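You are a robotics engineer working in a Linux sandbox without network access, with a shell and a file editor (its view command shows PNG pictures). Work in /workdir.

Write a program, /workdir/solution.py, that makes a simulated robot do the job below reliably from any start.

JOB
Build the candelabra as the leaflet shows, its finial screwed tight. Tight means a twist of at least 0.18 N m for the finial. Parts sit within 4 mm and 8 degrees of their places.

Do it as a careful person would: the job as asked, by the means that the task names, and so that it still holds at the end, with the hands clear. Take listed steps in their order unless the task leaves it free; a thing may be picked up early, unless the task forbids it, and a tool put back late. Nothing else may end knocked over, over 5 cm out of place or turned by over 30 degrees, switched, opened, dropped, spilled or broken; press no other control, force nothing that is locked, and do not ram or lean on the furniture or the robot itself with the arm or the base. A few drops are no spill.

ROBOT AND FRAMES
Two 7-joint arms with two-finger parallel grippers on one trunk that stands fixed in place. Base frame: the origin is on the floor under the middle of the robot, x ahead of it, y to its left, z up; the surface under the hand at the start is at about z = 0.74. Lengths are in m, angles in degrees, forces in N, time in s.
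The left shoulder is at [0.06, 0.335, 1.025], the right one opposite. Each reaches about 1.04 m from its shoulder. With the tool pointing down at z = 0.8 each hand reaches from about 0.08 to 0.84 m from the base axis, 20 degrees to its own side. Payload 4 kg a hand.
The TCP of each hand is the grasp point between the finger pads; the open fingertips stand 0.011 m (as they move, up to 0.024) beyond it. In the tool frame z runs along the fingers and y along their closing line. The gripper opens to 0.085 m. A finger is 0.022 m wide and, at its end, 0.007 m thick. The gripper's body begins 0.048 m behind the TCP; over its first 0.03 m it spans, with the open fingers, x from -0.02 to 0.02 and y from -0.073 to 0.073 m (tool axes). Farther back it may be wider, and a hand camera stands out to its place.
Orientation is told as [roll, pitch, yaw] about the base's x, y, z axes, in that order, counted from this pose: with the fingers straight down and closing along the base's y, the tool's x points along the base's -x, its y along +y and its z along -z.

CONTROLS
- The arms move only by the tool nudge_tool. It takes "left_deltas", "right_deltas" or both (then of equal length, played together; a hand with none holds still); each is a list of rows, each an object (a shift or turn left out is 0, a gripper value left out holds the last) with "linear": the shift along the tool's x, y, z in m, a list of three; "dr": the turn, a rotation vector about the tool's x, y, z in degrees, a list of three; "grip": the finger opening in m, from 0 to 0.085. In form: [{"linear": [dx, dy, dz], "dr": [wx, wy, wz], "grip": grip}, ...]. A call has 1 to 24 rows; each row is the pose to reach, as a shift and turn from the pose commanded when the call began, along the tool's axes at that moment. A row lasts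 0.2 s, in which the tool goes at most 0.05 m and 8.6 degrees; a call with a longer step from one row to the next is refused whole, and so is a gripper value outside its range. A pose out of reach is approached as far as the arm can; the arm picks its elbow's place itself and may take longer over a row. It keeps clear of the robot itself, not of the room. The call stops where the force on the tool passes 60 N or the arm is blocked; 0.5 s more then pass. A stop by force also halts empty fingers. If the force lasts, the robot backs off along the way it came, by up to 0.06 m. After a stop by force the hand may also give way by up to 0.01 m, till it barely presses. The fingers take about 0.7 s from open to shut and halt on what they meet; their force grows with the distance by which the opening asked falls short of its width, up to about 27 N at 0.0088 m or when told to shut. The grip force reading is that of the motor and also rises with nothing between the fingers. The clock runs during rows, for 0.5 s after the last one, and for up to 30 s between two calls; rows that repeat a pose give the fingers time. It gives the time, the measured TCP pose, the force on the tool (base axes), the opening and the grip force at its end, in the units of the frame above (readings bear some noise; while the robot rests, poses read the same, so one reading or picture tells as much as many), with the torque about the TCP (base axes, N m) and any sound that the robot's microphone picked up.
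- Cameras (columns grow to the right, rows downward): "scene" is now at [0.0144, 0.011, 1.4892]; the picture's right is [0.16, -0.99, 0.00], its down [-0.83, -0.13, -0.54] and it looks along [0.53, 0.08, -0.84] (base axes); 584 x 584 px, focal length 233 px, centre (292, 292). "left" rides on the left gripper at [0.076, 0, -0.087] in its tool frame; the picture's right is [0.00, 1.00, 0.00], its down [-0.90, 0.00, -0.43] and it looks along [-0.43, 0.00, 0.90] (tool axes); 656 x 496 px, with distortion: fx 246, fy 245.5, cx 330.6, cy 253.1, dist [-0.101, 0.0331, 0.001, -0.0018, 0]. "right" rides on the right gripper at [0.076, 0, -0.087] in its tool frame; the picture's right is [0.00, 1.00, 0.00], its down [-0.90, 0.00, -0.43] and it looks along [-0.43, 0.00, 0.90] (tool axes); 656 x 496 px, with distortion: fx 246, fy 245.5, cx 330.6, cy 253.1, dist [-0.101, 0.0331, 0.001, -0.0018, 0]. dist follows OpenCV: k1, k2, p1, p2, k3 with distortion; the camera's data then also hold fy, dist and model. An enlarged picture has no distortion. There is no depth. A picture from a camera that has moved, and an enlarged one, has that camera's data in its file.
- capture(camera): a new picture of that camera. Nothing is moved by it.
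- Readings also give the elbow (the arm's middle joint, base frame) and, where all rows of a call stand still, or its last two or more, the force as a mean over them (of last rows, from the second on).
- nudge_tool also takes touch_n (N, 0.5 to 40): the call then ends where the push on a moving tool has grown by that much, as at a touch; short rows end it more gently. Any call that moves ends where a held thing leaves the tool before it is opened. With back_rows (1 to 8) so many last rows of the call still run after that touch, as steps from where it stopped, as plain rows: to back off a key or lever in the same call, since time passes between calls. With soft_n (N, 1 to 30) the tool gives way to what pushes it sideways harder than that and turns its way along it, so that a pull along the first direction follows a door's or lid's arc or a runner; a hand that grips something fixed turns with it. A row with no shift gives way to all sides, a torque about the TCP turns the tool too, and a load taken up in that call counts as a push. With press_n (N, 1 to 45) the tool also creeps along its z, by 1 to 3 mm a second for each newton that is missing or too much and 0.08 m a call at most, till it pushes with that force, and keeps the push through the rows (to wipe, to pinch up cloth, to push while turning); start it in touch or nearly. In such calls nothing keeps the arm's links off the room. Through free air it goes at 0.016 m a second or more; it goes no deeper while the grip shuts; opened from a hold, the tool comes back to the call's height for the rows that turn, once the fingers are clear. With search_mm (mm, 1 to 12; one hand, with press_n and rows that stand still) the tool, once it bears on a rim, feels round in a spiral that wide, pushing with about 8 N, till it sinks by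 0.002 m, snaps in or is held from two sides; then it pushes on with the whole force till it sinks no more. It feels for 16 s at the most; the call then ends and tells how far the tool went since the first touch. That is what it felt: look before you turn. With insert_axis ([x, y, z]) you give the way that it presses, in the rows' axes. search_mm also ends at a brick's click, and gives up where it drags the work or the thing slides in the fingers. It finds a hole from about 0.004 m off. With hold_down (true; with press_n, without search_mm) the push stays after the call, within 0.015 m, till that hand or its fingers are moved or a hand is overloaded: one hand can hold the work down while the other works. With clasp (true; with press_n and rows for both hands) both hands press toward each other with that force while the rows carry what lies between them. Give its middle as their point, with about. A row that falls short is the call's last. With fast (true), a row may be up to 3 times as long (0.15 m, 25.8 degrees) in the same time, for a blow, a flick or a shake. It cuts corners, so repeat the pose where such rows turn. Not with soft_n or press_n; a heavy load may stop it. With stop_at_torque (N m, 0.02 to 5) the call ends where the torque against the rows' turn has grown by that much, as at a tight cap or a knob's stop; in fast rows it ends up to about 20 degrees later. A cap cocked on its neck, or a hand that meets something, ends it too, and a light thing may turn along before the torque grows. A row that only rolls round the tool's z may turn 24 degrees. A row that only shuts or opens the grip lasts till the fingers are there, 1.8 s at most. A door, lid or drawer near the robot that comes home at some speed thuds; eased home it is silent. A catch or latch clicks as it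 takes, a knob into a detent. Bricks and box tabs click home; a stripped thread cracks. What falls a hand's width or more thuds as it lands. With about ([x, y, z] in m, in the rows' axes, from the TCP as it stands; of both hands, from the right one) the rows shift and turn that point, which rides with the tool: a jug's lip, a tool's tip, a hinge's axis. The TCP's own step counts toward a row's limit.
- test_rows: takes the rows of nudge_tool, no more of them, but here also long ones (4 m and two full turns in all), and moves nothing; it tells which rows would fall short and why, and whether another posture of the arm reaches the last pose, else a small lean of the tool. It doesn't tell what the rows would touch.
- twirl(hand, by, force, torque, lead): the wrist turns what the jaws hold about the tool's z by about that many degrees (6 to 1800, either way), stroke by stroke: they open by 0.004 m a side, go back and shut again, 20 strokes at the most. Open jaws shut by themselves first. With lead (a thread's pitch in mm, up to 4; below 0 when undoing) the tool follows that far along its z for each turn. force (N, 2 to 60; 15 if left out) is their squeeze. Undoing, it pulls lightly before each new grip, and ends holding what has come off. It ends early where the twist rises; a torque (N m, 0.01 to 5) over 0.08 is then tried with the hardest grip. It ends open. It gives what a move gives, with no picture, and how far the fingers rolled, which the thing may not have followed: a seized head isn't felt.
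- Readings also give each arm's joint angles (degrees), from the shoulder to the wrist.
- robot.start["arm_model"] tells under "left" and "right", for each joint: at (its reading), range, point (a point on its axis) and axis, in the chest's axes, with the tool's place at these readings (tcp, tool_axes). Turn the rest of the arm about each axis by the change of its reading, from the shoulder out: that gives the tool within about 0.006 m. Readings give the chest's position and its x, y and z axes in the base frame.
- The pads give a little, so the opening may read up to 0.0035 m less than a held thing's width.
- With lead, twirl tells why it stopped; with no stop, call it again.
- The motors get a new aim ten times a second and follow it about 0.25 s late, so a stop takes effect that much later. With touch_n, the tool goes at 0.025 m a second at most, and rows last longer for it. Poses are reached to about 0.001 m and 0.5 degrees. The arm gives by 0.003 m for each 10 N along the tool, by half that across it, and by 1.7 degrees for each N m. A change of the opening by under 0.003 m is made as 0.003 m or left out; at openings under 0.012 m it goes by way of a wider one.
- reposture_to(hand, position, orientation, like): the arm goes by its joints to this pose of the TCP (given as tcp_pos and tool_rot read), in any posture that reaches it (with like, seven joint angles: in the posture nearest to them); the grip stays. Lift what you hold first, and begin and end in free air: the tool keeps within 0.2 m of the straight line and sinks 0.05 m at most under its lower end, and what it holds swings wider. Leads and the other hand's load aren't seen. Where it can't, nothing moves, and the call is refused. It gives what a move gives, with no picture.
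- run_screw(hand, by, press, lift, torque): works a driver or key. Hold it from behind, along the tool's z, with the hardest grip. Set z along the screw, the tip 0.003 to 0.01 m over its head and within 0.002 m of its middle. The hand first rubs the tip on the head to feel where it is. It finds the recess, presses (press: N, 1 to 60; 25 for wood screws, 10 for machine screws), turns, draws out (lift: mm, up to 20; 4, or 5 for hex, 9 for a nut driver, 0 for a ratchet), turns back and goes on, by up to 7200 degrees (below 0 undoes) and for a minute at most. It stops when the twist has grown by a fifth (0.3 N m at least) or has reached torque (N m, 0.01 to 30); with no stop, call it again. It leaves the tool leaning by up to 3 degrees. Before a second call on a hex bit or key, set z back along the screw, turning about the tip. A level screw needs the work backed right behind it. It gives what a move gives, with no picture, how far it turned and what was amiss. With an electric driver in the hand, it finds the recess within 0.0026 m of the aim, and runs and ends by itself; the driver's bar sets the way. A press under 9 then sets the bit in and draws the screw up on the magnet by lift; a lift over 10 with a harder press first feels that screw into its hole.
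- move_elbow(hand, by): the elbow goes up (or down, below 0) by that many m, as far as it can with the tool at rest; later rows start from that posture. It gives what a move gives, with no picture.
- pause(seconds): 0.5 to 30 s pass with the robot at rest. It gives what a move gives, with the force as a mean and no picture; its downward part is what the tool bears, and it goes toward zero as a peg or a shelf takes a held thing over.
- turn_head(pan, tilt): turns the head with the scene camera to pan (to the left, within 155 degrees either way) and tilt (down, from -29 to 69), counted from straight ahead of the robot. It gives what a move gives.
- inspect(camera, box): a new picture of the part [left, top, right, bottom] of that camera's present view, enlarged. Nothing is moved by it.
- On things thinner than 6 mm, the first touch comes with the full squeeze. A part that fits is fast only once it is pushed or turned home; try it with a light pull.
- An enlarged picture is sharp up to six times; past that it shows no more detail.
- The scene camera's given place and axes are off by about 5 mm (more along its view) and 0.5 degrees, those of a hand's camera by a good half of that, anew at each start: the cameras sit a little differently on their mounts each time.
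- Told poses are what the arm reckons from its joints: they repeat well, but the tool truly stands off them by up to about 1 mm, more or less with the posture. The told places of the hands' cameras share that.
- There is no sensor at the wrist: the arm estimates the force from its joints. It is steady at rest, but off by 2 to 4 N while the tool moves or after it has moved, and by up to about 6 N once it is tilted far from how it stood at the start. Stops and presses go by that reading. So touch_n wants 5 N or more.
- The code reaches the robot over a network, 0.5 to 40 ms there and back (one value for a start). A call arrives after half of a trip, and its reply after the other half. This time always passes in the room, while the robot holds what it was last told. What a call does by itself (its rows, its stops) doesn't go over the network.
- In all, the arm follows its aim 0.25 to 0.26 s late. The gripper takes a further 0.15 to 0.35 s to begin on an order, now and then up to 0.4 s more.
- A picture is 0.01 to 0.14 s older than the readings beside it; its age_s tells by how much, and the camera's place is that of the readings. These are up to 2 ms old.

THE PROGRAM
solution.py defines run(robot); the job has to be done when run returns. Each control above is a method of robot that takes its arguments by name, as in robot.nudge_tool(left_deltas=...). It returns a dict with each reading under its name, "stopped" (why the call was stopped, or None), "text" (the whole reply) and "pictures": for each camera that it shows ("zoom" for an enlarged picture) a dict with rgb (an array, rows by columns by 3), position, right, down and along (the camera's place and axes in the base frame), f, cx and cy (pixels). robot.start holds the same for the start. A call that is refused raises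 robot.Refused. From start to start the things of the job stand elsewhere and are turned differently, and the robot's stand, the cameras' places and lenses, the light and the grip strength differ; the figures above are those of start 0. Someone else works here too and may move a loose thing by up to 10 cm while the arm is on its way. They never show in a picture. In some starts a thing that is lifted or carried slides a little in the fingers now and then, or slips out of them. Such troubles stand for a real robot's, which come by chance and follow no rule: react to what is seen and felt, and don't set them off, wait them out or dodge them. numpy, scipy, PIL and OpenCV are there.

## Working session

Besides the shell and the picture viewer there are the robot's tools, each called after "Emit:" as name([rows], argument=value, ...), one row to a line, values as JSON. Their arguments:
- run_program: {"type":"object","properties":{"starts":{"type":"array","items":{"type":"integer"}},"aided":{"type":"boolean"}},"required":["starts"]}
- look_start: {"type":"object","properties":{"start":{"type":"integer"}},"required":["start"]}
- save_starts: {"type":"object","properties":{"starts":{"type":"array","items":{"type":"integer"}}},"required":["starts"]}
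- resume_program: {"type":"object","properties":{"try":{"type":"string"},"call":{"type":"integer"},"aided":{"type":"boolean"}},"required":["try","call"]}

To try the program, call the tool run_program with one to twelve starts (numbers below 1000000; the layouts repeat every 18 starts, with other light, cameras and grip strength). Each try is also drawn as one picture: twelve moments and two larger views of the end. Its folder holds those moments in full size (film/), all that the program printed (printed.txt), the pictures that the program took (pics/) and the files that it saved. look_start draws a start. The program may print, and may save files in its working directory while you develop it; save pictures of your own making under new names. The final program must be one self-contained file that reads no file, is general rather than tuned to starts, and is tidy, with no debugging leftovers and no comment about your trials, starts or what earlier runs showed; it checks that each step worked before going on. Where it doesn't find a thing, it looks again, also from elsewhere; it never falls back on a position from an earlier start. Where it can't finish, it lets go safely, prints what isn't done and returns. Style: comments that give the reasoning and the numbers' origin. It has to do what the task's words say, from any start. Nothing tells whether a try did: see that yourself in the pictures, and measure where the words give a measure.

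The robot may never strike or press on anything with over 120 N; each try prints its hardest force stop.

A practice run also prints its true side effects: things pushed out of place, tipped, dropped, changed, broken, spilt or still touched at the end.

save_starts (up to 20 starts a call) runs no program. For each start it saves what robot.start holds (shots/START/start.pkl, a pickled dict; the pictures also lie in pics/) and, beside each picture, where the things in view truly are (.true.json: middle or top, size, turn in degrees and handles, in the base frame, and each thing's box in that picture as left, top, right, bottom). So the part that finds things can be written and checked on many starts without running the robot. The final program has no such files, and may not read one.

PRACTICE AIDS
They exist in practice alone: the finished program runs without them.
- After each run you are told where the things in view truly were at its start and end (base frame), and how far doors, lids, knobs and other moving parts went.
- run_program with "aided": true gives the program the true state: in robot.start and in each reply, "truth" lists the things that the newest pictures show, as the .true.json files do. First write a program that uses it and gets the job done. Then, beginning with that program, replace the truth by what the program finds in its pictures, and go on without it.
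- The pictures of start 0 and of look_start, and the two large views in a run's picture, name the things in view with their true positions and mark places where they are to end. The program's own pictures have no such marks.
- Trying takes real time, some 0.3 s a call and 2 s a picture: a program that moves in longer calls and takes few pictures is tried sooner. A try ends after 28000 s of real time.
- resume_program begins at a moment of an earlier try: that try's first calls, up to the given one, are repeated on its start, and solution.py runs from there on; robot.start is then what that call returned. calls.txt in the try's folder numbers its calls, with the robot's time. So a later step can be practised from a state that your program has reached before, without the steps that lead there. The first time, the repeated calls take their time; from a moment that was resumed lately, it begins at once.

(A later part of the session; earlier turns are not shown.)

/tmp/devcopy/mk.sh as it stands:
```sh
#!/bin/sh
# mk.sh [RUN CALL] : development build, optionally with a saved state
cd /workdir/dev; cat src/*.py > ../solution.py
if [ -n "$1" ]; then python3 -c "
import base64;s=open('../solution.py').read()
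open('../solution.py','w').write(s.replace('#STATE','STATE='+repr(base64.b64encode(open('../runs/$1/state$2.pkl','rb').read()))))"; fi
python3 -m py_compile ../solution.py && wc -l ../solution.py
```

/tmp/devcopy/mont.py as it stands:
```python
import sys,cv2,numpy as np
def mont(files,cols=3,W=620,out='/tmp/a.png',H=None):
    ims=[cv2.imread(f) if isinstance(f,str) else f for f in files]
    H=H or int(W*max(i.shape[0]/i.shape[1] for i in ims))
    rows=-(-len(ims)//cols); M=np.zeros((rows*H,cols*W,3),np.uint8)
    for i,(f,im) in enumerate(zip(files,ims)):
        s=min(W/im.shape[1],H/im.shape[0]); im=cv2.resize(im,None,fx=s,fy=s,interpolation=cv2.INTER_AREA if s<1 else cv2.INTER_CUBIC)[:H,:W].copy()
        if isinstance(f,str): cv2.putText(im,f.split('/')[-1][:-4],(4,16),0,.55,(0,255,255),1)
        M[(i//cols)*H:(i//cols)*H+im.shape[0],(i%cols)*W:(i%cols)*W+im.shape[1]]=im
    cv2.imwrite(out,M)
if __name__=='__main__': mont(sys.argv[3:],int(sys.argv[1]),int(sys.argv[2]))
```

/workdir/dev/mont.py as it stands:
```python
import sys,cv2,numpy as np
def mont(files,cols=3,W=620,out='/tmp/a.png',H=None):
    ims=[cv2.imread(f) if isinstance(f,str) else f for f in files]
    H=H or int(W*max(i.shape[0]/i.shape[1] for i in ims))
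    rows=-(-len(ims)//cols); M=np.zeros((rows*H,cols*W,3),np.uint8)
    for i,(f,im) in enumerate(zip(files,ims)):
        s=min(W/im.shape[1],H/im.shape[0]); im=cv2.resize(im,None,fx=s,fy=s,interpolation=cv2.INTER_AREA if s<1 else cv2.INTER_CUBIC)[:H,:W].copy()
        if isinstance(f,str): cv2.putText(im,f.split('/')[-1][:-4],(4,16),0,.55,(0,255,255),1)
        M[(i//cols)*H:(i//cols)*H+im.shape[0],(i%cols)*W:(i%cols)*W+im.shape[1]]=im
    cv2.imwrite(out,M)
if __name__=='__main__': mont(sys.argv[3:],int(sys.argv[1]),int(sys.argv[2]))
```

```bash
cd /workdir; P=runs/039_start73/pics; python3 dev/mont.py 3 600 $P/151_zoom.png $P/156_zoom.png $P/169_zoom.png $P/185_zoom.png $P/190_zoom.png $P/194_zoom.png; cat dev/mk.sh; cat dev/src/95_dev.py
```

```text
#!/bin/sh
# [DROP='dict(...)'] mk.sh [RUN CALL] : development build, optionally with a saved state
cd /workdir/dev; cat src/*.py > ../solution.py
if [ -n "$DROP" ]; then sed -i "s/^#DROP/DROP = $DROP/" ../solution.py; fi
if [ -n "$1" ]; then python3 -c "
import base64;s=open('../solution.py').read()
open('../solution.py','w').write(s.replace('#STATE','STATE='+repr(base64.b64encode(open('../runs/$1/state$2.pkl','rb').read()))))"; fi
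python3 -m py_compile ../solution.py && wc -l ../solution.py


import time, pickle, traceback
LOG = open("log.txt", "w")
KEPT = [0]
CLOCK = [None]
def log(*a):
    print(f"[{CLOCK[0].hands[0].readings['time'] if CLOCK[0] else 0:.0f} {time.process_time():.0f}]", *a, file=LOG, flush=True)
def keep(view, items, name, others=None):
    if name == "before": return
    KEPT[0] += 1
    im = view.rgb[:, :, ::-1]; im = np.clip(im * max(1, 110 / im.mean()), 0, 255).astype("u1").copy()
    for shape, T in items:
        C = inverse(view.T) @ T
        i, n, o = contour(shape, C, None if others is None else apply(inverse(view.T), others)); s = apply(C, shape.points[i]); k = view.shows(s)
        for p, oo in zip(view.project(s)[k], o[k]): cv2.circle(im, (int(p[0] * 8), int(p[1] * 8)), 6, (0, 255, 0) if oo else (255, 255, 0), -1, cv2.LINE_AA, 3)
    cv2.imwrite(f"k{KEPT[0]:03d}_{name}.jpg", im)
    d = dict(view.__dict__); d.pop("level"); d["rgb"] = view.rgb.astype("f2")
    pickle.dump((d, [(s.name, T) for s, T in items], [(t.shape.name, t.T) for t in CLOCK[0].things]), open(f"k{KEPT[0]:03d}_{name}.pkl", "wb"))
    log("    kept", KEPT[0], name)
def keep_pair(views, guess, T, hand):
    truth = min((t for t in TRUTH[0] if "candle arm" in t["name"]), key=lambda t: np.linalg.norm(t["centre"] - apply(T, ARM.centre)), default=None)
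    keep(views[0], [(ARM, T), (ARM, guess)], "pairA"); keep(views[1], [(ARM, T)], "pairB")
    if truth:
        pickle.dump((truth, hand.grip.fine), open(f"k{KEPT[0]:03d}_truth.pkl", "wb"))
        log("    truth", np.round((apply(T, ARM.centre) - truth["centre"]) * 1e3, 1), round(angle(T[:3, 2], Z), 1), truth["tilt"])
TRUTH = [[]]
def posture_text(hand):
    T = hand.tool
    return f"q {hand.readings[hand.side + '_joint angles']} roll {hand.roll(T):.0f} elbow off {np.round(hand.readings[hand.side + '_elbow'] - hand.links(T[:3, 3], T[:3, 2])[1], 2)}"
_init = Bench.__init__
def _hooked(self, robot):
    _init(self, robot); CLOCK[0] = self
Bench.__init__ = _hooked
class Counter:
    def __init__(s, r): s.r, s.n, s.start, s.Refused = r, 0, r.start, r.Refused
    def __getattr__(s, name):
        def f(**k):
            s.n += 1
            r = getattr(s.r, name)(**k)
            if name == "inspect" and r.get("truth"): TRUTH[0] = r["truth"] + (TRUTH[0] if k["camera"] == "scene" else [])
            return r
        return f
def checkpoint(job):
    n = job.robot.n
    st = dict(things=[(t.shape.name, t.T) for t in job.things], places=[job.things.index(p.part) if p.part else None for p in job.places],
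              table=job.table, head=job.head_error, corr=[h.correction for h in job.hands], readings={k: v for k, v in job.hands[0].readings.items() if k.startswith(("left", "right", "time"))}, n=n)
    pickle.dump(st, open(f"state{n}.pkl", "wb")); log("CHECKPOINT", n)
STATE = None
#STATE
if STATE:
    def _prepare(job):
        import base64
        st = pickle.loads(base64.b64decode(STATE)); S = {s.name: s for s in KIT}
        job.things = [Thing(S[n], T) for n, T in st["things"]]
        for p, i in zip(job.places, st["places"]): p.part = None if i is None else job.things[i]
        if job.places[2].part:
            job.foot.T = pose(np.r_[job.foot.T[:2, 3], TABLE]); H = job.places[2].part; H.T = pose(np.r_[H.T[:2, 3], .85], rot(Z, heading(H.T[:3, 0])))
        job.tight = bool(job.places[3].part); job.ready = True
        job.table, job.head_error = st["table"], st["head"]
        job.head = View.__new__(View); job.head.T = shifted(camera_pose(job.lens), job.head_error)
        for h, c in zip(job.hands, st["corr"]): h.correction = c
    Job.prepare = _prepare
_run = run
def run(robot):
    robot = Counter(robot)
    if STATE:
        import base64
        st = pickle.loads(base64.b64decode(STATE)); robot.start = dict(robot.start, **st["readings"]); robot.n = st["n"]
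    try: _run(robot)
    except Exception:
        log(traceback.format_exc()); print(traceback.format_exc()[-400:])
DROP = {}
#DROP
if DROP:
    RNG = [None]
    _nudge, _take, _head_view = Hand.nudge, Job.take, Bench.head_view
    COUNT = {}
    def _t(job, plan):
        hand = plan.hand
        if RNG[0] is None: RNG[0] = np.random.default_rng(int(abs(hand.tool[0, 3]) * 1e4) + DROP.get("seed", 0))
        key = (plan.thing.shape.name, len(job.built))
        hand.drop = int(RNG[0].choice([1, 2, 2, 3, 3])) if RNG[0].random() < DROP.get(key[0], 0) * 0.4 ** COUNT.get(key, 0) else 0
        COUNT[key] = COUNT.get(key, 0) + bool(hand.drop)
        return _take(job, plan)
    def _n(hand, rows, **o):
        if getattr(hand, "drop", 0) and hand.held:
            hand.drop -= 1
            if not hand.drop:
                k = int(RNG[0].integers(0, min(len(rows), 4)))
                rows = rows[:k + 1]; rows[k]["grip"] = min(hand.opening + 0.012, FULL)
                _nudge(hand, rows)
                log("DROP", hand.held.shape.name, "from", np.round(hand.held.middle, 3), "tilt", round(hand.held.tilt)); RNG.append(hand.held.shape.name)
                hand.call("pause", seconds=1)
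                _nudge(hand, [{"grip": 0.0}])
                return "the held thing left the tool"
        return _nudge(hand, rows, **o)
    def _h(job):
        view = _head_view(job)
        if len(RNG) > 1:
            name = RNG.pop(); t = job.robot.r.capture(camera="scene").get("truth", []); job.robot.n += 1
            log("LANDED", name, [(x["centre"], x["tilt"]) for x in t if {"arm": "candle arm", "candle": "taper"}.get(name, name) in x["name"] and (x["tilt"] > 3 or x["centre"][2] < 0.88)])
        return view
    Hand.nudge, Job.take, Bench.head_view = _n, _t, _h
```

View /tmp/a.png

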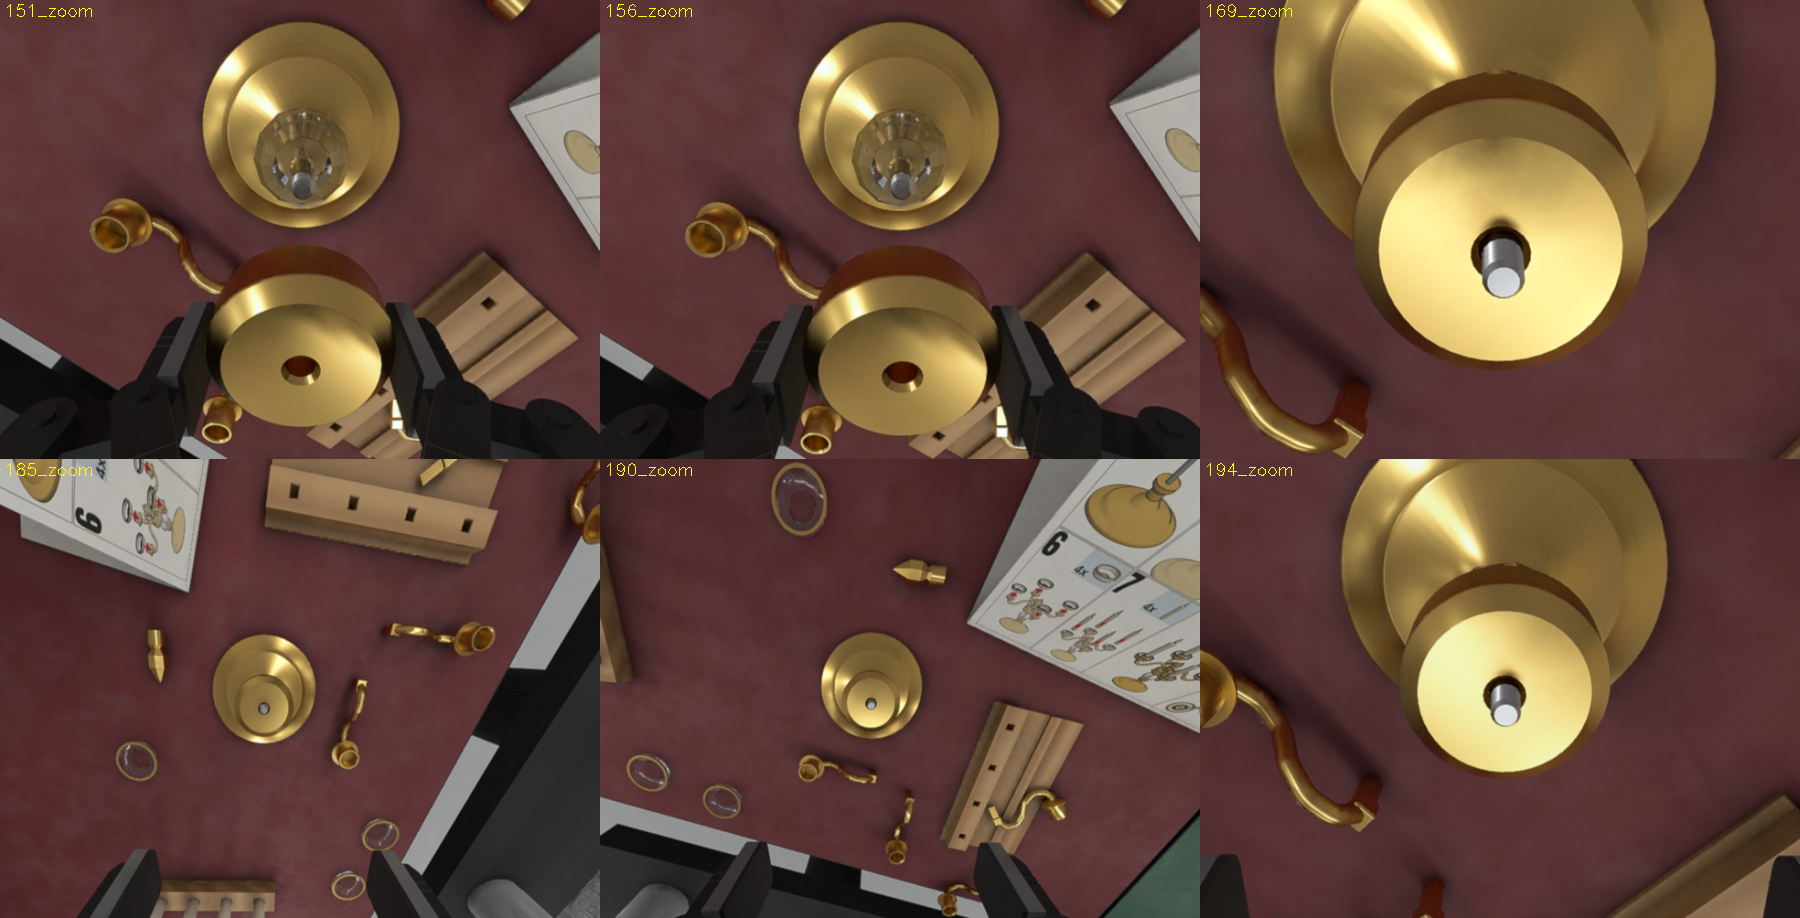

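```bash
cd /workdir; cat dev/src/20_shapes.py dev/src/70_bench.py
```

```text
# ---------------------------------------------------------------- shapes of the things

def lathe(profile, sides=48, at=(0, 0, 0)):
    """Rings of (radius, height), listed with the material to their left."""
    a = np.arange(sides) * 2 * np.pi / sides
    return np.array([np.c_[r * np.cos(a), r * np.sin(a), np.full(sides, z)] for r, z in profile]) + at


def prism(profile, at=(0, 0, 0)):
    """Rectangular rings of (half length, half width, height)."""
    return np.array([[(a, b, z), (-a, b, z), (-a, -b, z), (a, -b, z)] for a, b, z in profile]) + at


def block(length, width, bottom, top, at=(0, 0, 0)):
    a, b = length / 2, width / 2
    return prism([(0, 0, bottom), (a, b, bottom), (a, b, top), (0, 0, top)], at)


def tube(path, radius, sides=24):
    """A round bar along a path of (x, z)."""
    centre = np.array([(x, 0, z) for x, z in path], float)
    legs = unit(np.diff(centre, axis=0))
    across = np.cross(Y, unit(np.r_[legs[:1], legs] + np.r_[legs, legs[-1:]]))
    a = np.arange(sides)[:, None] * 2 * np.pi / sides
    return np.array([c + radius * (np.cos(a) * u + np.sin(a) * Y) for c, u in zip(centre, across)])


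ROUND = range(0, 360, 15)


class Shape:
    """A surface made of stacks of rings (mm), kept as short pieces of edge and as points.

    An edge shows in a picture where one of its two faces turns away from the camera, or where
    they meet at more than `crease` degrees. `unseen` stacks, such as clear glass, count for
    collisions alone. The rest tells how to search for it:

    rests, falls: how it lies on the table, and after a fall, as (its own direction that points up, turns to try)
    unrest: how far a fit may stray from such a pose
    choices: how many matches by colour deserve a fit by edges; two differ if their `marks` (mm) lie apart
    good, least: the share of its edges that a true fit finds, and the merit below which a find is taken for chance
    """

    def __init__(self, name, stuff, stacks, rests, unrest, choices, falls=(), marks=((0, 0, 0),), unseen=(), upright=Z,
                 pitch=1.2, crease=42, good=0.6, least=0.15):
        self.name, self.stuff, self.pitch, self.upright = name, stuff, pitch * MM, upright
        self.rests, self.falls, self.unrest, self.choices, self.marks = rests, falls, unrest, choices, np.array(marks) * MM
        self.good, self.least = good, least
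        stacks = [np.asarray(s, float) * MM for s in stacks]
        edges = np.concatenate([self._edges(s) for s in stacks])
        start, run, left, right = edges.transpose(1, 0, 2)
        length = np.linalg.norm(run, axis=1)
        pieces = np.ceil(length / self.pitch - 1e-6).astype(int)
        owner = np.repeat(np.arange(len(pieces)), pieces)
        share = (np.arange(len(owner)) - np.repeat(np.cumsum(pieces) - pieces, pieces) + 0.5) / pieces[owner]
        self.points = start[owner] + share[:, None] * run[owner]
        self.tangents, self.lengths = unit(run)[owner], length[owner] / pieces[owner]
        self.left, self.right = left[owner], right[owner]
        self.crease = np.sum(self.left * self.right, axis=1) < np.cos(np.radians(crease))
        self.skin = np.concatenate([self._skin(s) for s in stacks])
        hull = np.concatenate([self.skin] + [self._skin(np.asarray(s, float) * MM) for s in unseen])
        self.cloud = thinned(hull, 2.5 * self.pitch)
        self.centre = (hull.min(0) + hull.max(0)) / 2
        self.radius = np.linalg.norm(hull - self.centre, axis=1).max()

    @staticmethod
    def _edges(V):
        """Start, run and the two face normals of each edge of a stack."""
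        W = np.roll(V, -1, axis=1)
        N = unit(np.cross(W[1:] - V[:-1], V[1:] - W[:-1]))
        round_ = np.stack([V, W - V, np.r_[N[:1], N], np.r_[N, N[-1:]]], axis=2)
        upward = np.stack([V[:-1], V[1:] - V[:-1], np.roll(N, 1, axis=1), N], axis=2)
        return np.r_[round_.reshape(-1, 4, 3), upward.reshape(-1, 4, 3)]

    def _skin(self, V):
        points = []
        for lower, upper in zip(V[:-1], V[1:]):
            for s in np.linspace(0, 1, 2 + int(np.linalg.norm(upper - lower, axis=1).max() / self.pitch)):
                ring = lower + s * (upper - lower)
                run = np.roll(ring, -1, axis=0) - ring
                count = 1 + int(np.linalg.norm(run, axis=1).max() / self.pitch)
                points += [ring + run * k / count for k in range(count)]
        return thinned(np.concatenate(points), 0.7 * self.pitch)


def socket(quarter):
    mouth = prism([(6.4, 5.3, 26), (6.1, 5, 26), (5.2, 4.1, 25), (5.2, 4.1, 20)], (20.6, 0, 0))
    return mouth @ rot(Z, 90 * quarter).T


# All sizes are in mm, measured on enlarged pictures of the parts. Each part's origin is the
# middle of its underside (for an arm: of its peg), with z up as it is built in.
FOOT = Shape("foot", "brass", [
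    lathe([(0, 0), (70, 0), (70, 6.9), (50.4, 17), (50.4, 17.7), (30, 26), (11, 40), (11, 50), (17.1, 55.2),
           (17.1, 59.7), (4, 59.7)], 72),
    lathe([(4, 59.7), (4, 147), (3, 148), (0, 148)], 24)],
    rests=[(Z, [0])], unrest=spread((5, 5, 0.3), 0.1), choices=1, pitch=1.6)
BALL = Shape("ball", "glass", [
    lathe([(4.4, 1.5), (5.9, 0), (14, 0), (14, 4), (21, 12), (25, 21), (25, 29), (21, 38), (14, 46), (14, 50),
           (5.9, 50), (4.4, 48.5), (4.4, 47)], 12)],
    rests=[(Z, range(0, 30, 6))], falls=[(rot(Z, 15) @ rot(Y, tilt) @ Z, range(0, 360, 8)) for tilt in (90, 64)],
    unrest=spread((4, 4, 0.5), (0.3, 0.3, 8)), choices=3, crease=15, good=0.5, least=0.1)
HUB = Shape("hub", "brass", [
    lathe([(0, 0), (23, 0), (29.7, 6), (29.7, 26), (4.4, 26), (4.4, 20)], 72), *map(socket, range(4))],
    rests=[(Z, range(0, 90, 15))], unrest=spread((4, 4, 0.5), (0.3, 0.3, 10)), choices=3, marks=[(30, 0, 0)])
FINIAL = Shape("finial", "brass", [
    lathe([(4.4, 4), (4.4, 1.3), (5.7, 0), (10.5, 0), (10.5, 16), (9.5, 16)]),
    lathe([(10.5, 16), (7.5, 20.2), (13, 28.3), (13, 42.5), (1.7, 60), (0, 60)], 8)],
    rests=[(Z, [0]), (along(22.5), ROUND)], unrest=spread((4, 4, 0.5), (5, 5, 10)), choices=6,
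    marks=[(0, 0, 0), (0, 0, 60)], crease=25)
ARM = Shape("arm", "brass", [
    block(9.9, 7.7, 0, 20.6), block(12, 12, 20.6, 31.5),
    tube([(1.5, 30), (9.7, 42), (18.8, 45.3), (27.9, 44.8), (40.3, 33.7), (50.9, 15), (66.2, 6.1), (82.6, 10.5),
          (90.5, 22.7), (91, 29)], 4.8),
    lathe([(5, 27.2), (18, 33.7), (18, 35.8), (13.4, 35.8), (13.4, 59.3), (12.7, 60), (11.3, 60), (10.3, 59),
           (10.3, 45)], at=(91, 0, 0))],
    rests=[(rot(X, lean) @ Z, ROUND) for lean in (0, -22, 22, -85, 85)], unrest=spread(4, 10), choices=10,
    falls=[(rot(X, lean) @ Z, ROUND) for lean in (-45, 45, -65, 65, -110, 110)],
    marks=[(0, 0, 0), (91, 0, 60)], upright=rot(Y, -2.3) @ Z)
DISH = Shape("dish", "gilt", [
    lathe([(26.5, 17), (26.5, 15.3), (29.7, 15.3), (29.7, 17), (26.5, 17)], 72)],
    unseen=[lathe([(14, 0), (20, 0), (29.5, 8), (29.5, 15)])],
    rests=[(Z, [0])], unrest=spread((4, 4, 0.5), 0.3), choices=2)
CANDLE = Shape("candle", "wax", [
    lathe([(0, 0), (9, 0), (10, 1), (10, 100), (2.2, 103.7), (5, 112), (0.8, 128), (0, 128)], 36)],
    rests=[(Z, [0]), (X, ROUND)], unrest=spread(4, (1, 1, 5)), choices=4, marks=[(0, 0, 0), (0, 0, 128)])

# The things that are no part of the candelabra, and must stay where they are.
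RACK = Shape("rack", "wood", [
    block(240, 140, 0, 4), block(240, 32, 4, 26, (0, 44.6, 0)), block(240, 15.5, 4, 9, (0, -23.4, 0))],
    rests=[(Z, range(0, 360, 12))], unrest=spread((5, 5, 0.5), (0.1, 0.1, 3)), choices=4, marks=[(100, 0, 0)], pitch=3)
BLOCK = Shape("block", "wood", [
    block(230, 44, 0, 31)],
    rests=[(Z, range(0, 180, 10))], unrest=spread((5, 5, 0.5), (0.1, 0.1, 3)), choices=2, marks=[(100, 0, 0)], pitch=2.5)
LEAFLET = Shape("leaflet", "gilt", [
    block(3, 424, 0, 302) @ rot(Y, 30).T],
    unseen=[np.array([[(a, 212, z), (b, 212, z), (b, -212, z), (a, -212, z)]
                      for a, b, z in ((220, 0, 0), (155, 150, 262))])],
    rests=[(Z, range(-60, 61, 10))], unrest=spread((8, 8, 0.5), (0.1, 0.1, 3)), choices=1,
    marks=[(0, 100, 0), (0, -100, 0)], pitch=4)


# ---------------------------------------------------------------- knowing where things are

KIT = {LEAFLET: 1, RACK: 1, BLOCK: 1, FOOT: 1, CANDLE: 4, HUB: 1, DISH: 4, ARM: 4, FINIAL: 1, BALL: 1}
FURNITURE = (LEAFLET, RACK, BLOCK)


def skins(things):
    return np.concatenate([t.skin for t in things if t.shape not in (BALL, LEAFLET)] + [np.zeros((0, 3))])


def cube(middle, half):
    return middle + half * np.array(list(itertools.product((-1, 1), repeat=3)))


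class Bench:
    """The two hands, and what is known of the table and the things on it."""

    def __init__(self, robot):
        self.robot = robot
        readings = dict(robot.start)
        self.hands = [Hand(robot, readings, side) for side in ("left", "right")]
        self.places = places_of_the_leaflet()
        self.things = []
        self.table = None              # its outline
        self.lens = robot.capture(camera="scene")["pictures"]["scene"]
        self.head = None               # the last view of the head camera
        self.gone = []                 # things that a close look didn't find where they seemed to be
        self.head_error = np.zeros(3)  # what has to be added to a place seen by the head camera

    @property
    def foot(self):
        return self.places[0].part

    @property
    def built(self):
        return [p.part for p in self.places if p.part]

    @property
    def holder(self):
        return next((hand for hand in self.hands if hand.held), None)

    def nearer_hand(self, point):
        """The nearer of the free hands."""
        return min(self.hands, key=lambda hand: (hand is self.holder, np.linalg.norm(point - hand.shoulder)))

    def loose(self, shape=None):
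        return [t for t in self.things if t not in self.built and t.shape not in FURNITURE and shape in (None, t.shape)]

    def others(self, thing):
        return [t for t in self.things if t is not thing]

    def near(self, thing, distance):
        return [t for t in self.others(thing) if all(t is not hand.held for hand in self.hands)
                and np.linalg.norm(t.middle - thing.middle) < distance + t.shape.radius]

    def missing(self, known=None):
        shapes = [t.shape for t in (self.things if known is None else known)]
        return [shape for shape, count in KIT.items() for _ in range(count - shapes.count(shape))]

    # -------- travelling

    def make_room(self, hand):
        """Only one hand is over the table at a time."""
        for other in self.hands:
            if other is not hand and apart(other.tool, other.park)[0] > 0.02:
                self.travel(other, other.park)

    def travel(self, hand, goal, grip=None):
        """Bring a hand, and what it holds, to a pose."""
        if goal is not hand.park:
            self.make_room(hand)
        distance, degrees = apart(hand.tool, goal)
        if distance < 2 * MM and degrees < 1 and grip is None:
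            return
        load = apply(hand.hold, hand.held.shape.cloud) if hand.held else None
        if self.things:
            routes = Room(self.others(hand.held)).routes(hand, hand.tool, goal, max(hand.opening, grip or 0), load)
            path = next(filter(hand.can_follow, itertools.islice(routes, 8)), None)
        else:
            path = steps(hand.route(hand.tool, goal, hand.park[2, 3]), 0.045, 8)
        if path is None:
            raise Trouble(f"no free way for the {hand.side} hand")
        hand.move(path, grip=grip)

    def viewpoint(self, hand, point, distance, roll=None, slant=(0.2, 0)):
        """A free pose, fingers down, with the camera about that far above a point.

        `slant` moves the camera along the tool's x and y, as a share of the distance.
        """
        room = Room(self.others(hand.held))
        roll = np.clip(hand.roll(hand.tool), -100, 100) if roll is None else roll
        for more in (0, 0.05, 0.1, 0.15, 0.2):
            position = point + (distance + more + CAMERA[2]) * Z
            axes = hand.compose(hand.within_reach(position, -Z), -Z, roll)[:3, :2]
            T = hand.compose(hand.within_reach(position + axes @ (distance * np.array(slant) - CAMERA[:2]), -Z), -Z, roll)
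            if room.clearance(hand, T, FULL) > 0.025:
                break
        return T

    # -------- finding things

    def search(self, view, shapes, known):
        """The things of these shapes that a view shows besides some known ones."""
        finder, things = Finder(view, self.table), []
        for thing in known:
            finder.strike(thing.shape, thing.T)
        for shape in dict.fromkeys(shapes):
            found = []
            for holder in (t for t in [*known, *things] if shape is CANDLE and t.shape is BLOCK):
                # Candles in their block hide each other, so its holes are tried, the nearest first.
                holes = apply(holder.T, np.array([(x, 0, 6) for x in (-87, -29, 29, 87)]) * MM)
                for hole in sorted(holes, key=lambda p: np.linalg.norm(p - view.T[:3, 3])):
                    T, quality = fit_pose(CANDLE, [view], pose(hole), spread(2, 0.5))
                    if finder.merit(CANDLE, T, quality) > CANDLE.least and len(found) < shapes.count(CANDLE):
                        found.append((T, finder.merit(CANDLE, T, quality)))
                        finder.strike(CANDLE, T)
            found += finder.find(shape, shapes.count(shape) - len(found), self.table)
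            things += [Thing(shape, T) for T, _ in found]
            log("found", shape.name, [(np.round(apply(T, shape.centre), 3).tolist(), round(m, 2)) for T, m in found])
        return things

    def head_view(self):
        """The whole table, pieced together from enlarged pictures of the head camera."""
        for hand in self.hands:
            self.travel(hand, hand.park)
        self.hands[0].call("turn_head", pan=3, tilt=56)
        tiles = [self.robot.inspect(camera="scene", box=[u, v, u + 150, v + 150])["pictures"]["zoom"]
                 for v in (150, 285) for u in (82, 217, 352)]
        view = self.head = View(mosaic(tiles), np.eye(4))
        view.T = shifted(view.T, self.head_error)
        if self.table is None:
            self.table = Finder(view).table_outline()
        keep(view, [], "head")
        return view

    def renew(self, old, new):
        """Put things that were found anew in the place of the old ones. Returns those that are no longer seen."""
        unseen = []
        for thing in old:
            same = [t for t in new if t.shape is thing.shape and np.linalg.norm(t.middle - thing.middle) < 0.015]
            if not same:
                unseen.append(thing)
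            elif apart(same[0].T, thing.T)[1] < 15:
                same[0].T = thing.T  # it may have been measured from near by
        self.things = [t for t in self.things if t not in old] + new
        return unseen

    def find_fixtures(self, view):
        """Find the furniture in the head's view, and the foot if it has moved. What is built goes along with it."""
        furniture = self.search(view, FURNITURE, [])
        self.renew([t for t in self.things if t.shape in (new.shape for new in furniture)], furniture)
        if self.foot and not self.stands_still(view):
            for foot in self.search(view, [FOOT], furniture):
                move = pose((foot.middle - self.foot.middle) * (1, 1, 0))
                for thing in self.built:
                    thing.T = move @ thing.T

    def find_parts(self, view, askew=()):
        """Find the parts that lie on the table in the head's view. Returns those that are no longer seen."""
        old = [t for t in self.loose() if t not in askew and all(t is not hand.held for hand in self.hands)]
        known = [t for t in self.things if t not in old]
        return self.renew(old, self.search(view, self.missing(known), known + self.gone))

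    def survey(self):
        view = self.head_view()
        self.find_fixtures(view)
        self.find_parts(view)

    def sweep(self, first=()):
        """Look for what is missing from above with the hands' cameras: at some points, then all over the table."""
        for x, y in [*(p[:2] for p in first), *itertools.product((0.38, 0.62), (0.39, 0.13, -0.13, -0.39))]:
            if not self.missing():
                break
            hand, point = self.hands[int(y < 0)], np.array([x, y, TABLE])
            self.travel(hand, self.viewpoint(hand, point, 0.42), FULL)
            view = hand.look(cube(point, (0.19, 0.19, 0.02)))
            keep(view, [], "sweep")
            self.things += self.search(view, self.missing(), self.things)

    def stands_still(self, view):
        others = skins([t for t in self.built if t is not self.foot])
        T, quality = fit_pose(FOOT, [view], self.foot.T, spread((3, 3, 0.3), 0.1), others=others)
        log("  foot still?", np.round((T - self.foot.T)[:3, 3] * 1e3, 1), round(quality, 2))
        return quality > 0.4 and apart(T, self.foot.T)[0] < 5 * MM

    def calibrate(self, hand):
        """Learn how a hand's camera really sits, from the foot seen with the wrist turned four ways."""
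        for _ in range(3):
            views, seen = [], []
            for roll, slant in ((-125, (0.3, 0.35)), (-45, (-0.1, -0.3)), (35, (0, 0.3)), (125, (0.3, -0.35))):
                self.travel(hand, self.viewpoint(hand, self.foot.T[:3, 3], 0.28, roll * hand.sign, slant), FULL)
                views.append(hand.look(np.r_[cube(self.foot.T[:3, 3], (0.09, 0.09, 0)), self.foot.cloud]))
                seen.append(Finder(views[-1]).refine(FOOT, self.foot.T)[0][:3, 3])
            guess, others = np.mean(seen, axis=0), skins(self.near(self.foot, 0.1))

            def correction(x):
                return nudged(np.eye(4), x, np.eye(4))

            def place(x):
                return [inverse(v.told @ correction(x)) @ pose(np.r_[guess[:2], TABLE] + x[6:]) for v in views]

            x, quality = fit(FOOT, views, place, np.r_[spread(4, 0.4), 0.01, 0.01, 0.0004], None,
                             [apply(inverse(v.T), others) for v in views], (9, 6, 4, 2.5, 1.5, 1, 0.6, 0.6))
            for v, T in zip(views, place(x)): keep(v, [(FOOT, v.T @ T)], "cal")
            log("calibrate", hand.side, np.round(x[:3] * 1e3, 1), np.round(np.degrees(x[3:6]), 2), np.round(guess + x[6:], 4), round(quality, 2))
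            if quality > 0.45:
                hand.correction = correction(x)
                return np.r_[guess[:2] + x[6:8], TABLE]
            self.survey()
        raise Trouble("the foot can't be made out with the hand's camera")

    def locate(self, finder, thing, guess):
        """Fit a loose thing anew near a guess; returns the merit of the fit, its quality and the pose."""
        shape, view, others = thing.shape, finder.view, skins(self.near(thing, 0.1))
        if shape is BALL:
            T, quality = finder.scan(shape, guess, others)
        else:
            T = finder.refine(shape, guess)[0]
            T, quality = fit_pose(shape, [view], T, shape.unrest, others=others, tries=6, enough=shape.good)
        if quality < shape.good or shape is ARM:  # it may rest on something, up to the rack's 26 mm nearer
            sight = unit(view.T[:3, 3] - apply(T, shape.centre))
            guesses = (shifted(T, sight * nearer) for nearer in np.arange(0, 0.031, 0.006))
            freer = max((fit_pose(shape, [view], S, spread(4, 8), others=others, tries=3, enough=0.7) for S in guesses),
                        key=lambda f: f[1])
            cloud = apply(freer[0], shape.cloud)
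            lowest = cloud[:, 2].min() - TABLE
            rests = lowest > -6 * MM and (lowest < 6 * MM or Room(self.others(thing)).distance(cloud) < 7 * MM)
            if rests and freer[1] > quality + 0.05:  # a freer fit always finds a little more
                T, quality = freer
        merit = finder.merit(shape, T, quality)
        log("  locate", shape.name, np.round((apply(T, shape.centre) - thing.middle) * 1e3, 1), "at", np.round(apply(T, shape.centre), 4), "tilt", round(angle(T[:3, 2], Z), 1), "q", round(quality, 2), "merit", round(merit, 2))
        return merit, quality, T

    def close_look(self, hand, thing):
        """Look at a loose thing and its neighbours from where the hand is."""
        view = hand.look(np.r_[cube(thing.middle, (0.09, 0.09, 0)), thing.cloud])
        finder, shape = Finder(view, self.table), thing.shape
        neighbours = self.near(thing, 0.07)
        for other in neighbours:
            share = view.shows(apply(finder.seen_from, other.cloud)).mean()
            if other not in self.built and share > (0.4 if other.shape in FURNITURE else 0.9):
                T, quality = fit_pose(other.shape, [view], other.T, other.shape.unrest, others=skins(self.near(other, 0.1)))
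                if quality > other.shape.good and apart(T, other.T)[0] < 0.01:
                    other.T = T
        merit, quality, T = self.locate(finder, thing, thing.T)
        # Its edges may leave no doubt. Glass has no colour of its own, but chance doesn't draw its many facets.
        clear = quality > shape.good if shape is BALL else quality > 0.75 and merit > 0.5 * shape.least
        if not clear and merit < 2 * shape.least:  # it may lie otherwise than it seemed from afar
            for other in neighbours:
                finder.strike(other.shape, other.T)
            square = cv2.convexHull(cube(thing.middle, 0.04 + shape.radius)[:, :2].astype(np.float32))
            fits = [self.locate(finder, thing, guess) for guess, _ in finder.copy().find(shape, 1, square)]
            merit, _, T = max([(merit, quality, T)] + fits, key=lambda f: f[0])
        keep(view, [(shape, T)] + [(t.shape, t.T) for t in neighbours], "look_" + shape.name)
        if not clear and merit < shape.least:
            self.gone.append(Thing(shape, thing.T))
            raise Trouble(f"the {shape.name} isn't where it was")
        thing.T, thing.examined = T, True

    def side_view(self, hand):
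        """What a hand holds, in an enlarged picture of the head camera."""
        lens, seen = self.lens, apply(inverse(self.head.T), hand.held.middle)
        middle = np.clip(lens["f"] * seen[:2] / seen[2] + (lens["cx"], lens["cy"]), 50, lens["rgb"].shape[0] - 50)
        box = [int(v) for v in (*(middle - 48), *(middle + 48))]  # a sixth of the picture, the most that is still sharp
        picture = self.robot.inspect(camera="scene", box=box)["pictures"]["zoom"]
        view = View(picture, np.eye(4), hand.tool, hand_boxes(hand.opening))
        view.T = shifted(view.T, self.head_error)
        return view

    def in_hand(self, hand, view):
        """Measure how the held part sits in the fingers, where it may have slid; tells whether that worked."""
        shape, guess, frame = hand.held.shape, view.tool @ hand.hold, view.tool @ pose(Z * 0.01)
        # The hand's camera sees an arm edge-on, so the head's is asked too; x[6:] is that camera's own error.
        views = [view, self.side_view(hand)] if shape is ARM else [view]

        def place(x):
            return [pose(x[6:] * (v is not view)) @ inverse(v.T) @ nudged(guess, x, frame) for v in views]

        # It slides and swivels between the pads; out of their plane it can hardly turn.
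        sigma = np.r_[spread((2, 0.8, 3), (0.7, 4, 0.1 if hand.grip.fine else 1.5)), np.array([2.5, 2.5, 8]) * MM]
        x, quality = fit_often(shape, views, place, sigma, None, 24, 0.9 * shape.good)
        if quality < 0.7 * shape.good:  # it may have slid far
            wide = fit_often(shape, views, place, sigma * (2, 1, 2, 1, 4, 1, 1, 1, 1), None, 40, 0.9 * shape.good)
            x, quality = wide if wide[1] > quality + 0.1 else (x, quality)
        T = nudged(guess, x, frame)
        change = apart(hand.hold, inverse(view.tool) @ T)
        log("  in hand", shape.name, np.round((inverse(view.tool) @ T - hand.hold)[:3, 3] * 1e3, 1), round(change[1], 1), "q", round(quality, 2), np.round(x[6:] * 1e3, 1))
        if shape is ARM: keep_pair(views, guess, T, hand)
        if quality < 0.5 * shape.good:
            keep(view, [(shape, T)], "lost_" + shape.name)
            return False
        hand.hold, hand.held.T = inverse(view.tool) @ T, T
        return True
```

```bash
cd /workdir; cat dev/src/40_search.py; cat dev/tools.py
```

```text
# ---------------------------------------------------------------- searching pictures for things

BLACK = 14  # sRGB's offset of 0.055: with it added, a change of exposure is one factor on all values


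def mosaic(tiles):
    """One picture from equally enlarged parts of one view, their exposures evened out."""
    corners = -np.array([(t["cy"], t["cx"]) for t in tiles])
    origin = corners.min(0)
    corners = np.round(corners - origin).astype(int)
    height, width = tiles[0]["rgb"].shape[:2]
    whole = np.zeros((*(corners.max(0) + (height, width)), 3), np.float32)
    for tile, (top, left) in zip(tiles, corners):
        part, new = whole[top:top + height, left:left + width], tile["rgb"].astype(np.float32) + BLACK
        shared = (part[..., 0] > 0) & (new[..., 0] < 240)
        part[:] = new * (np.median(part[shared, 0] / new[shared, 0]) if shared.any() else 1)
    return dict(tiles[0], rgb=np.maximum(whole - BLACK, 0), cy=-origin[0], cx=-origin[1])


def colour_maps(view):
    """How much (0 to 1) each pixel looks like each stuff.

    Logarithms of colour ratios, counted from those of the red table, depend neither on the light
    nor on the camera's cast. As (yellow, pale): table (0, 0), wood (0.35, 0.3), white (0.1, 0.5),
    brass (0.52 and more, 0.35), and brass that mirrors the table (0.45, -0.35).
    """
    red, green, blue = np.log(view.rgb + BLACK).transpose(2, 0, 1)
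    yellow, pale = green - blue, green - red
    table = (abs(yellow) < 0.2) & (abs(pale + 0.55) < 0.22)
    if table.mean() < 0.02:
        table = pale <= np.percentile(pale, 2)
    yellow, pale, light = (c - np.median(c[table]) for c in (yellow, pale, green))
    white = step(pale, 0.38, 0.1) * step(-yellow, -0.28, 0.1) * step(light, 0.3, 0.2)
    brass = np.max([step(yellow + pale, 0.77, 0.1) * step(yellow, 0.25, 0.1), step(yellow, 0.48, 0.1),
                    step(yellow - 1.2 * pale, 0.3, 0.15) * step(yellow, 0.16, 0.1)], axis=0)
    wood = step(yellow, 0.23, 0.1) * (1 - brass) * (1 - white)
    solid = np.maximum(step(yellow, 0.19, 0.18), white)
    # Cut glass hardly tints the table behind it, but its facets break it up into specks. So do
    # the edges of all opaque things, which are therefore left out.
    fine = 1.5 * MM * view.f / (view.T[2, 3] - TABLE)
    specks = cv2.GaussianBlur(sum(abs(c - cv2.GaussianBlur(c, (0, 0), fine)) for c in (light, pale)), (0, 0), fine)
    opaque = np.maximum(cv2.morphologyEx(step(pale, 0.35, 0.1), cv2.MORPH_OPEN, disc(2 * fine)),
                        cv2.morphologyEx(step(yellow, 0.2, 0.1), cv2.MORPH_OPEN, disc(fine / 2)))
    glass = step(specks - np.median(specks[table]), 0.02, 0.04) * (1 - cv2.dilate(opaque, disc(3 * fine)))
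    # Next to their block the candles take on its tint, up to (0.23, 0.31).
    wax = np.maximum(white, step(pale - yellow, 0.09, 0.1) * step(pale, 0.27, 0.08) * step(light, 0.2, 0.2))
    maps = dict(brass=np.maximum(brass, white * step(light, 0.7, 0.3)), gilt=solid, wax=wax, wood=wood,
                glass=glass, table=(1 - solid) * step(-pale, -0.2, 0.1))
    return {name: m.astype(np.float32) for name, m in maps.items()}


def resting(shape, up, yaw, xy=(0, 0)):
    """The pose of a shape that lies on the table with its middle over xy and its own direction `up` on top."""
    R = rot(Z, yaw) @ swing(up, Z)
    middle = R @ shape.centre
    return pose((xy[0] - middle[0], xy[1] - middle[1], TABLE - (shape.cloud @ R[2]).min()), R)


class Finder:
    """Searches one view for things. What is found is struck out, so that it isn't taken for another."""

    def __init__(self, view, table=None):
        self.view, self.maps = view, colour_maps(view)
        self.known = np.zeros_like(self.maps["table"])
        self.seen_from = inverse(view.T)
        self.small, self.struck = {}, []
        if table is not None:  # the floor beyond its edges is as pale as wax
            points = view.on_plane(np.indices(self.known.shape)[::-1].transpose(1, 2, 0), TABLE)[..., :2]
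            for *outward, offset in ConvexHull(table[:, 0]).equations:
                self.maps["wax"] *= points @ outward + offset < 0

    def copy(self):
        twin = copy.copy(self)
        twin.maps, twin.struck = copy.deepcopy(self.maps), list(self.struck)
        return twin

    def pixels(self, points):
        return self.view.project(apply(self.seen_from, points))

    def scale(self, point):
        """Pixels to the metre there."""
        return self.view.f / max(apply(self.seen_from, point)[2], 0.01)

    def table_outline(self):
        """The corners (x, y) of the largest stretch of bare table."""
        bare = cv2.morphologyEx((self.maps["table"] > 0.5).astype(np.uint8), cv2.MORPH_OPEN, disc(4))
        border = max(cv2.findContours(bare, cv2.RETR_EXTERNAL, cv2.CHAIN_APPROX_SIMPLE)[0], key=cv2.contourArea)
        return cv2.convexHull(self.view.on_plane(border[:, 0], TABLE)[:, :2].astype(np.float32))

    def stencil(self, shape, T, shrink):
        """A shape's silhouette in the picture shrunk by a factor, and the place of its first pixel."""
        pixels = (self.pixels(apply(T, shape.skin)) + 0.5) / shrink - 0.5
        corner = np.floor(pixels.min(0)).astype(int) - 4
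        fine = np.round((pixels - corner) * 2 + 0.5).astype(int)
        mask = np.zeros(2 * (fine.max(0)[::-1] // 2 + 5), np.float32)
        mask[fine[:, 1], fine[:, 0]] = 1
        mask = cv2.morphologyEx(mask, cv2.MORPH_CLOSE, np.ones((3, 3)))
        return cv2.resize(mask, None, fx=0.5, fy=0.5, interpolation=cv2.INTER_AREA), corner

    @staticmethod
    def weights(mask):
        """Positive inside a silhouette and negative just outside it; a perfect match sums to 1."""
        rim = mask - cv2.GaussianBlur(mask, (0, 0), 1.8)
        return 0.7 * rim / np.sum(rim * mask) + 0.3 * mask / np.sum(mask ** 2)

    def shrunk(self, shape, point):
        """The map of a shape's stuff at about 1.5 of its pitches to the pixel, and the factor it is shrunk by."""
        shrink = max(1, int(round(1.5 * shape.pitch * self.scale(point))))
        if (shape.stuff, shrink) not in self.small:
            whole = self.maps[shape.stuff] * (1 - self.known)
            small = cv2.resize(whole, None, fx=1 / shrink, fy=1 / shrink, interpolation=cv2.INTER_AREA)
            self.small[shape.stuff, shrink] = small
        return self.small[shape.stuff, shrink], shrink

    def scores(self, shape, T, reach=0):
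        """How well the colours agree with a shape at T and at shifts of up to `reach` small pixels."""
        small, shrink = self.shrunk(shape, apply(T, shape.centre))
        mask, corner = self.stencil(shape, T, shrink)
        shift = np.float32([[1, 0, reach - corner[0]], [0, 1, reach - corner[1]]])
        part = cv2.warpAffine(small, shift, tuple(np.array(mask.shape[::-1]) + 2 * reach), flags=cv2.INTER_NEAREST,
                              borderMode=cv2.BORDER_REPLICATE)
        return cv2.matchTemplate(part, self.weights(mask), cv2.TM_CCORR)

    def strike(self, shape, T):
        points = apply(T, shape.cloud)
        self.struck.append((shape, apply(T, shape.centre)))
        if not self.view.shows(apply(self.seen_from, points)).any():
            return
        mask = np.zeros(self.known.shape, np.uint8)
        radius = int(np.ceil(2 * shape.pitch * self.scale(points.mean(0))))
        for u, v in np.round(np.clip(self.pixels(points), -9999, 9999)).astype(int):
            cv2.circle(mask, (int(u), int(v)), radius, 1, -1)
        if shape.stuff == "wood":  # parts may lie on it
            self.maps["wood"] *= 1 - mask
        else:
            self.known = np.maximum(self.known, mask)
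        self.small = {}

    def slide(self, shape, T, metres):
        """Shift a pose over the table to where the colours agree best; returns (score, pose)."""
        middle = apply(T, shape.centre)
        shrink = self.shrunk(shape, middle)[1]
        reach = int(np.ceil(metres * self.scale(middle) / shrink))
        _, score, _, best = cv2.minMaxLoc(self.scores(shape, T, reach))
        there = self.view.on_plane(self.pixels(middle) + (np.array(best) - reach) * shrink, middle[2])
        return score, shifted(T, there - middle)

    def candidates(self, shape, rests, table, number):
        """The best matches of a shape in some resting poses, tried square by square of the table."""
        side = max(0.1, shape.radius)
        low, high = table.min((0, 1)), table.max((0, 1))
        found = []
        for xy in itertools.product(*(np.arange(a + side / 2, b + side / 2, side) for a, b in zip(low, high))):
            point = np.r_[xy, TABLE + shape.centre[2]]
            if not self.view.shows(apply(self.seen_from, point), -0.5 * side * self.scale(point)):
                continue
            small, shrink = self.shrunk(shape, point)
            u, v = np.round(self.pixels(point) / shrink).astype(int)
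            near = int((0.6 * side + 0.5 * shape.radius) * self.scale(point) / shrink)
            area = self.stencil(shape, resting(shape, Z, 0, xy), shrink)[0].sum()
            if small[max(v - near, 0):max(v + near, 0), max(u - near, 0):max(u + near, 0)].sum() > 0.2 * area:
                found += [self.slide(shape, resting(shape, up, yaw, xy), 0.6 * side)
                          for up, yaws in rests for yaw in yaws]
        chosen = []
        for score, T in sorted(found, key=lambda f: -f[0]):
            marks = apply(T, shape.marks)
            if (score > 0.15 and len(chosen) < number and self.view.frames(apply(self.seen_from, marks)).all()
                    and all(cv2.pointPolygonTest(table, tuple(m[:2]), True) > -0.01 for m in marks)
                    and all(np.abs(marks - other).max() > 0.2 * shape.radius for _, other in chosen)):
                chosen.append((T, marks))
        return [T for T, _ in chosen]

    def refine(self, shape, T):
        """Fit a rough pose, first by colour in the perspective of its own place, then by edges."""
        for degrees in (6, 3):
            turned = [turn(Z, d, apply(T, shape.centre)) @ T for d in (0, -degrees, degrees)]
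            T = max((self.slide(shape, t, 0.2 * shape.radius) for t in turned), key=lambda f: f[0])[1]
        T, quality = fit_pose(shape, [self.view], T, shape.unrest)
        # One view hardly tells the distance, but nothing lies lower than the table.
        sight, sunk = self.view.T[:3, 3] - apply(T, shape.centre), TABLE - apply(T, shape.cloud)[:, 2].min()
        return shifted(T, sight * max(sunk, 0) / sight[2]), quality

    def scan(self, shape, T, others=None):
        """The best fit within 15 mm of T in any resting pose, by edges alone.

        Among the ball's many facets a fit from a rough pose gets stuck, so each shift is tried.
        """
        view, middle = self.view, apply(T, shape.centre)
        there = self.pixels(middle)
        reach, half = (int(metres * self.scale(middle)) + 1 for metres in (0.015, 0.015 + 2 * shape.radius))
        corner = np.round(there).astype(int) - half
        grid = corner + np.indices((2 * half + 1,) * 2)[::-1].transpose(1, 2, 0)
        strengths = (view.edge_strength(grid, along(degrees)[:2]) for degrees in range(0, 180, 15))
        ridges = [s - cv2.GaussianBlur(s, (0, 0), 3) for s in strengths]
        found = []
        for up, yaws in (*shape.rests, *shape.falls):
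            height = apply(resting(shape, up, 0), shape.centre)[2]
            start = view.on_plane(there, height)
            for T in (resting(shape, up, yaw, start) for yaw in yaws):
                index, normals, _ = contour(shape, self.seen_from @ T)
                firsts = np.round(self.pixels(apply(T, shape.points[index]))).astype(int) - corner - reach
                firsts = np.clip(firsts, 0, 2 * (half - reach))
                directions = np.round(heading(normals.T) / 15).astype(int) % 12
                total = sum(ridges[k][v:v + 2 * reach + 1, u:u + 2 * reach + 1] * length
                            for (u, v), k, length in zip(firsts, directions, shape.lengths[index]))
                _, score, _, best = cv2.minMaxLoc(total / shape.lengths[index].sum())
                found.append((score, shifted(T, view.on_plane(there + best - reach, height) - start)))
        best = heapq.nlargest(3, found, key=lambda f: f[0])
        return max((fit_pose(shape, [view], T, spread(1, 2), others=others) for _, T in best), key=lambda f: f[1])

    def merit(self, shape, T, quality):
        """How surely edges and colours together show a thing that hasn't been struck out yet."""
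        middle = apply(T, shape.centre)
        if any(other is shape and np.linalg.norm(middle - there) < 0.3 * shape.radius for other, there in self.struck):
            return 0.0
        return quality * float(self.scores(shape, T, 1).max())

    def find(self, shape, count, table):
        """Up to `count` things of a shape as (pose, merit).

        Clear ones are struck out before dim ones are sought, and fallen ones are sought last.
        """
        found = []
        for least, rests in ((0.3, shape.rests), (0.2, shape.rests), (shape.least, [*shape.rests, *shape.falls])):
            if len(found) == count:
                break
            number = 4 + shape.choices * (count - len(found))
            rough = self.candidates(shape, shape.rests if shape is BALL else rests, table, number)
            fits = [self.refine(shape, T) for T in rough]
            if shape is BALL and rests is not shape.rests:  # only its edges tell how a ball lies
                fits = [self.scan(shape, f[0]) if self.merit(shape, *f) > 0.5 * least else f for f in fits]
            while fits and len(found) < count:
                merits = [self.merit(shape, *f) for f in fits]
                best = int(np.argmax(merits))
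                if merits[best] < least:
                    break
                found.append((fits.pop(best)[0], merits[best]))
                self.strike(shape, found[-1][0])
        return found
import glob,os,sys,pickle,json,time,numpy as np,cv2
HERE=os.path.dirname(os.path.abspath(__file__))
def source(upto='99'): return ''.join(open(f).read() for f in sorted(glob.glob(HERE+'/src/*.py')) if os.path.basename(f)[:2]<=upto)
def log(*a): print(*a)
def keep(*a): pass
def checkpoint(*a): pass
def keep_pair(*a): pass
def posture_text(h): return ""
exec(compile(source('90'),'src','exec'))
from mont import mont
def load(run): return pickle.load(open(f'{HERE}/../runs/{run}/pics.pkl','rb'))
def overlay(view,items,scale=1,im=None,others=None):
    if im is None:
        im=view.rgb[:,:,::-1]; im=np.clip(im*max(1,110/im.mean()),0,255).astype('u1'); im=cv2.resize(im,None,fx=scale,fy=scale,interpolation=cv2.INTER_CUBIC)
    for shape,T in items:
        C=inverse(view.T)@T
        i,n,o=contour(shape,C,None if others is None else apply(inverse(view.T),others)); s=apply(C,shape.points[i]); k=view.shows(s)
        for p,oo in zip((view.project(s)[k]+.5)*scale-.5,o[k]): cv2.circle(im,(int(p[0]*8),int(p[1]*8)),6,(0,255,0) if oo else (255,255,0),-1,cv2.LINE_AA,3)
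    return im
def show(T,shape=None):
    p=T[:3,3] if shape is None else apply(T,shape.centre)
    return f'{np.round(p*1000,1)} yaw {heading(T[:3,0]):.1f} tilt {angle(T[:3,2],Z):.1f}'
SH={s.name:s for s in KIT}
def kept(path):
    d,items,things=pickle.load(open(path,'rb')); v=View.__new__(View); v.__dict__.update(d); v.rgb=v.rgb.astype('f4'); v.boxes=d.get('boxes',finger_boxes(d['opening']) if d.get('opening') is not None else ()); v.level=cv2.GaussianBlur(v.rgb,(0,0),3)+8
    return v,[(SH[n],T) for n,T in items],[Thing(SH[n],T) for n,T in things]
```

```bash
cd /workdir; P=runs/039_start73/pics; python3 dev/mont.py 3 600 $P/091_zoom.png $P/097_zoom.png $P/124_zoom.png $P/128_zoom.png $P/134_zoom.png $P/140_zoom.png
```

```text
(no output)
```

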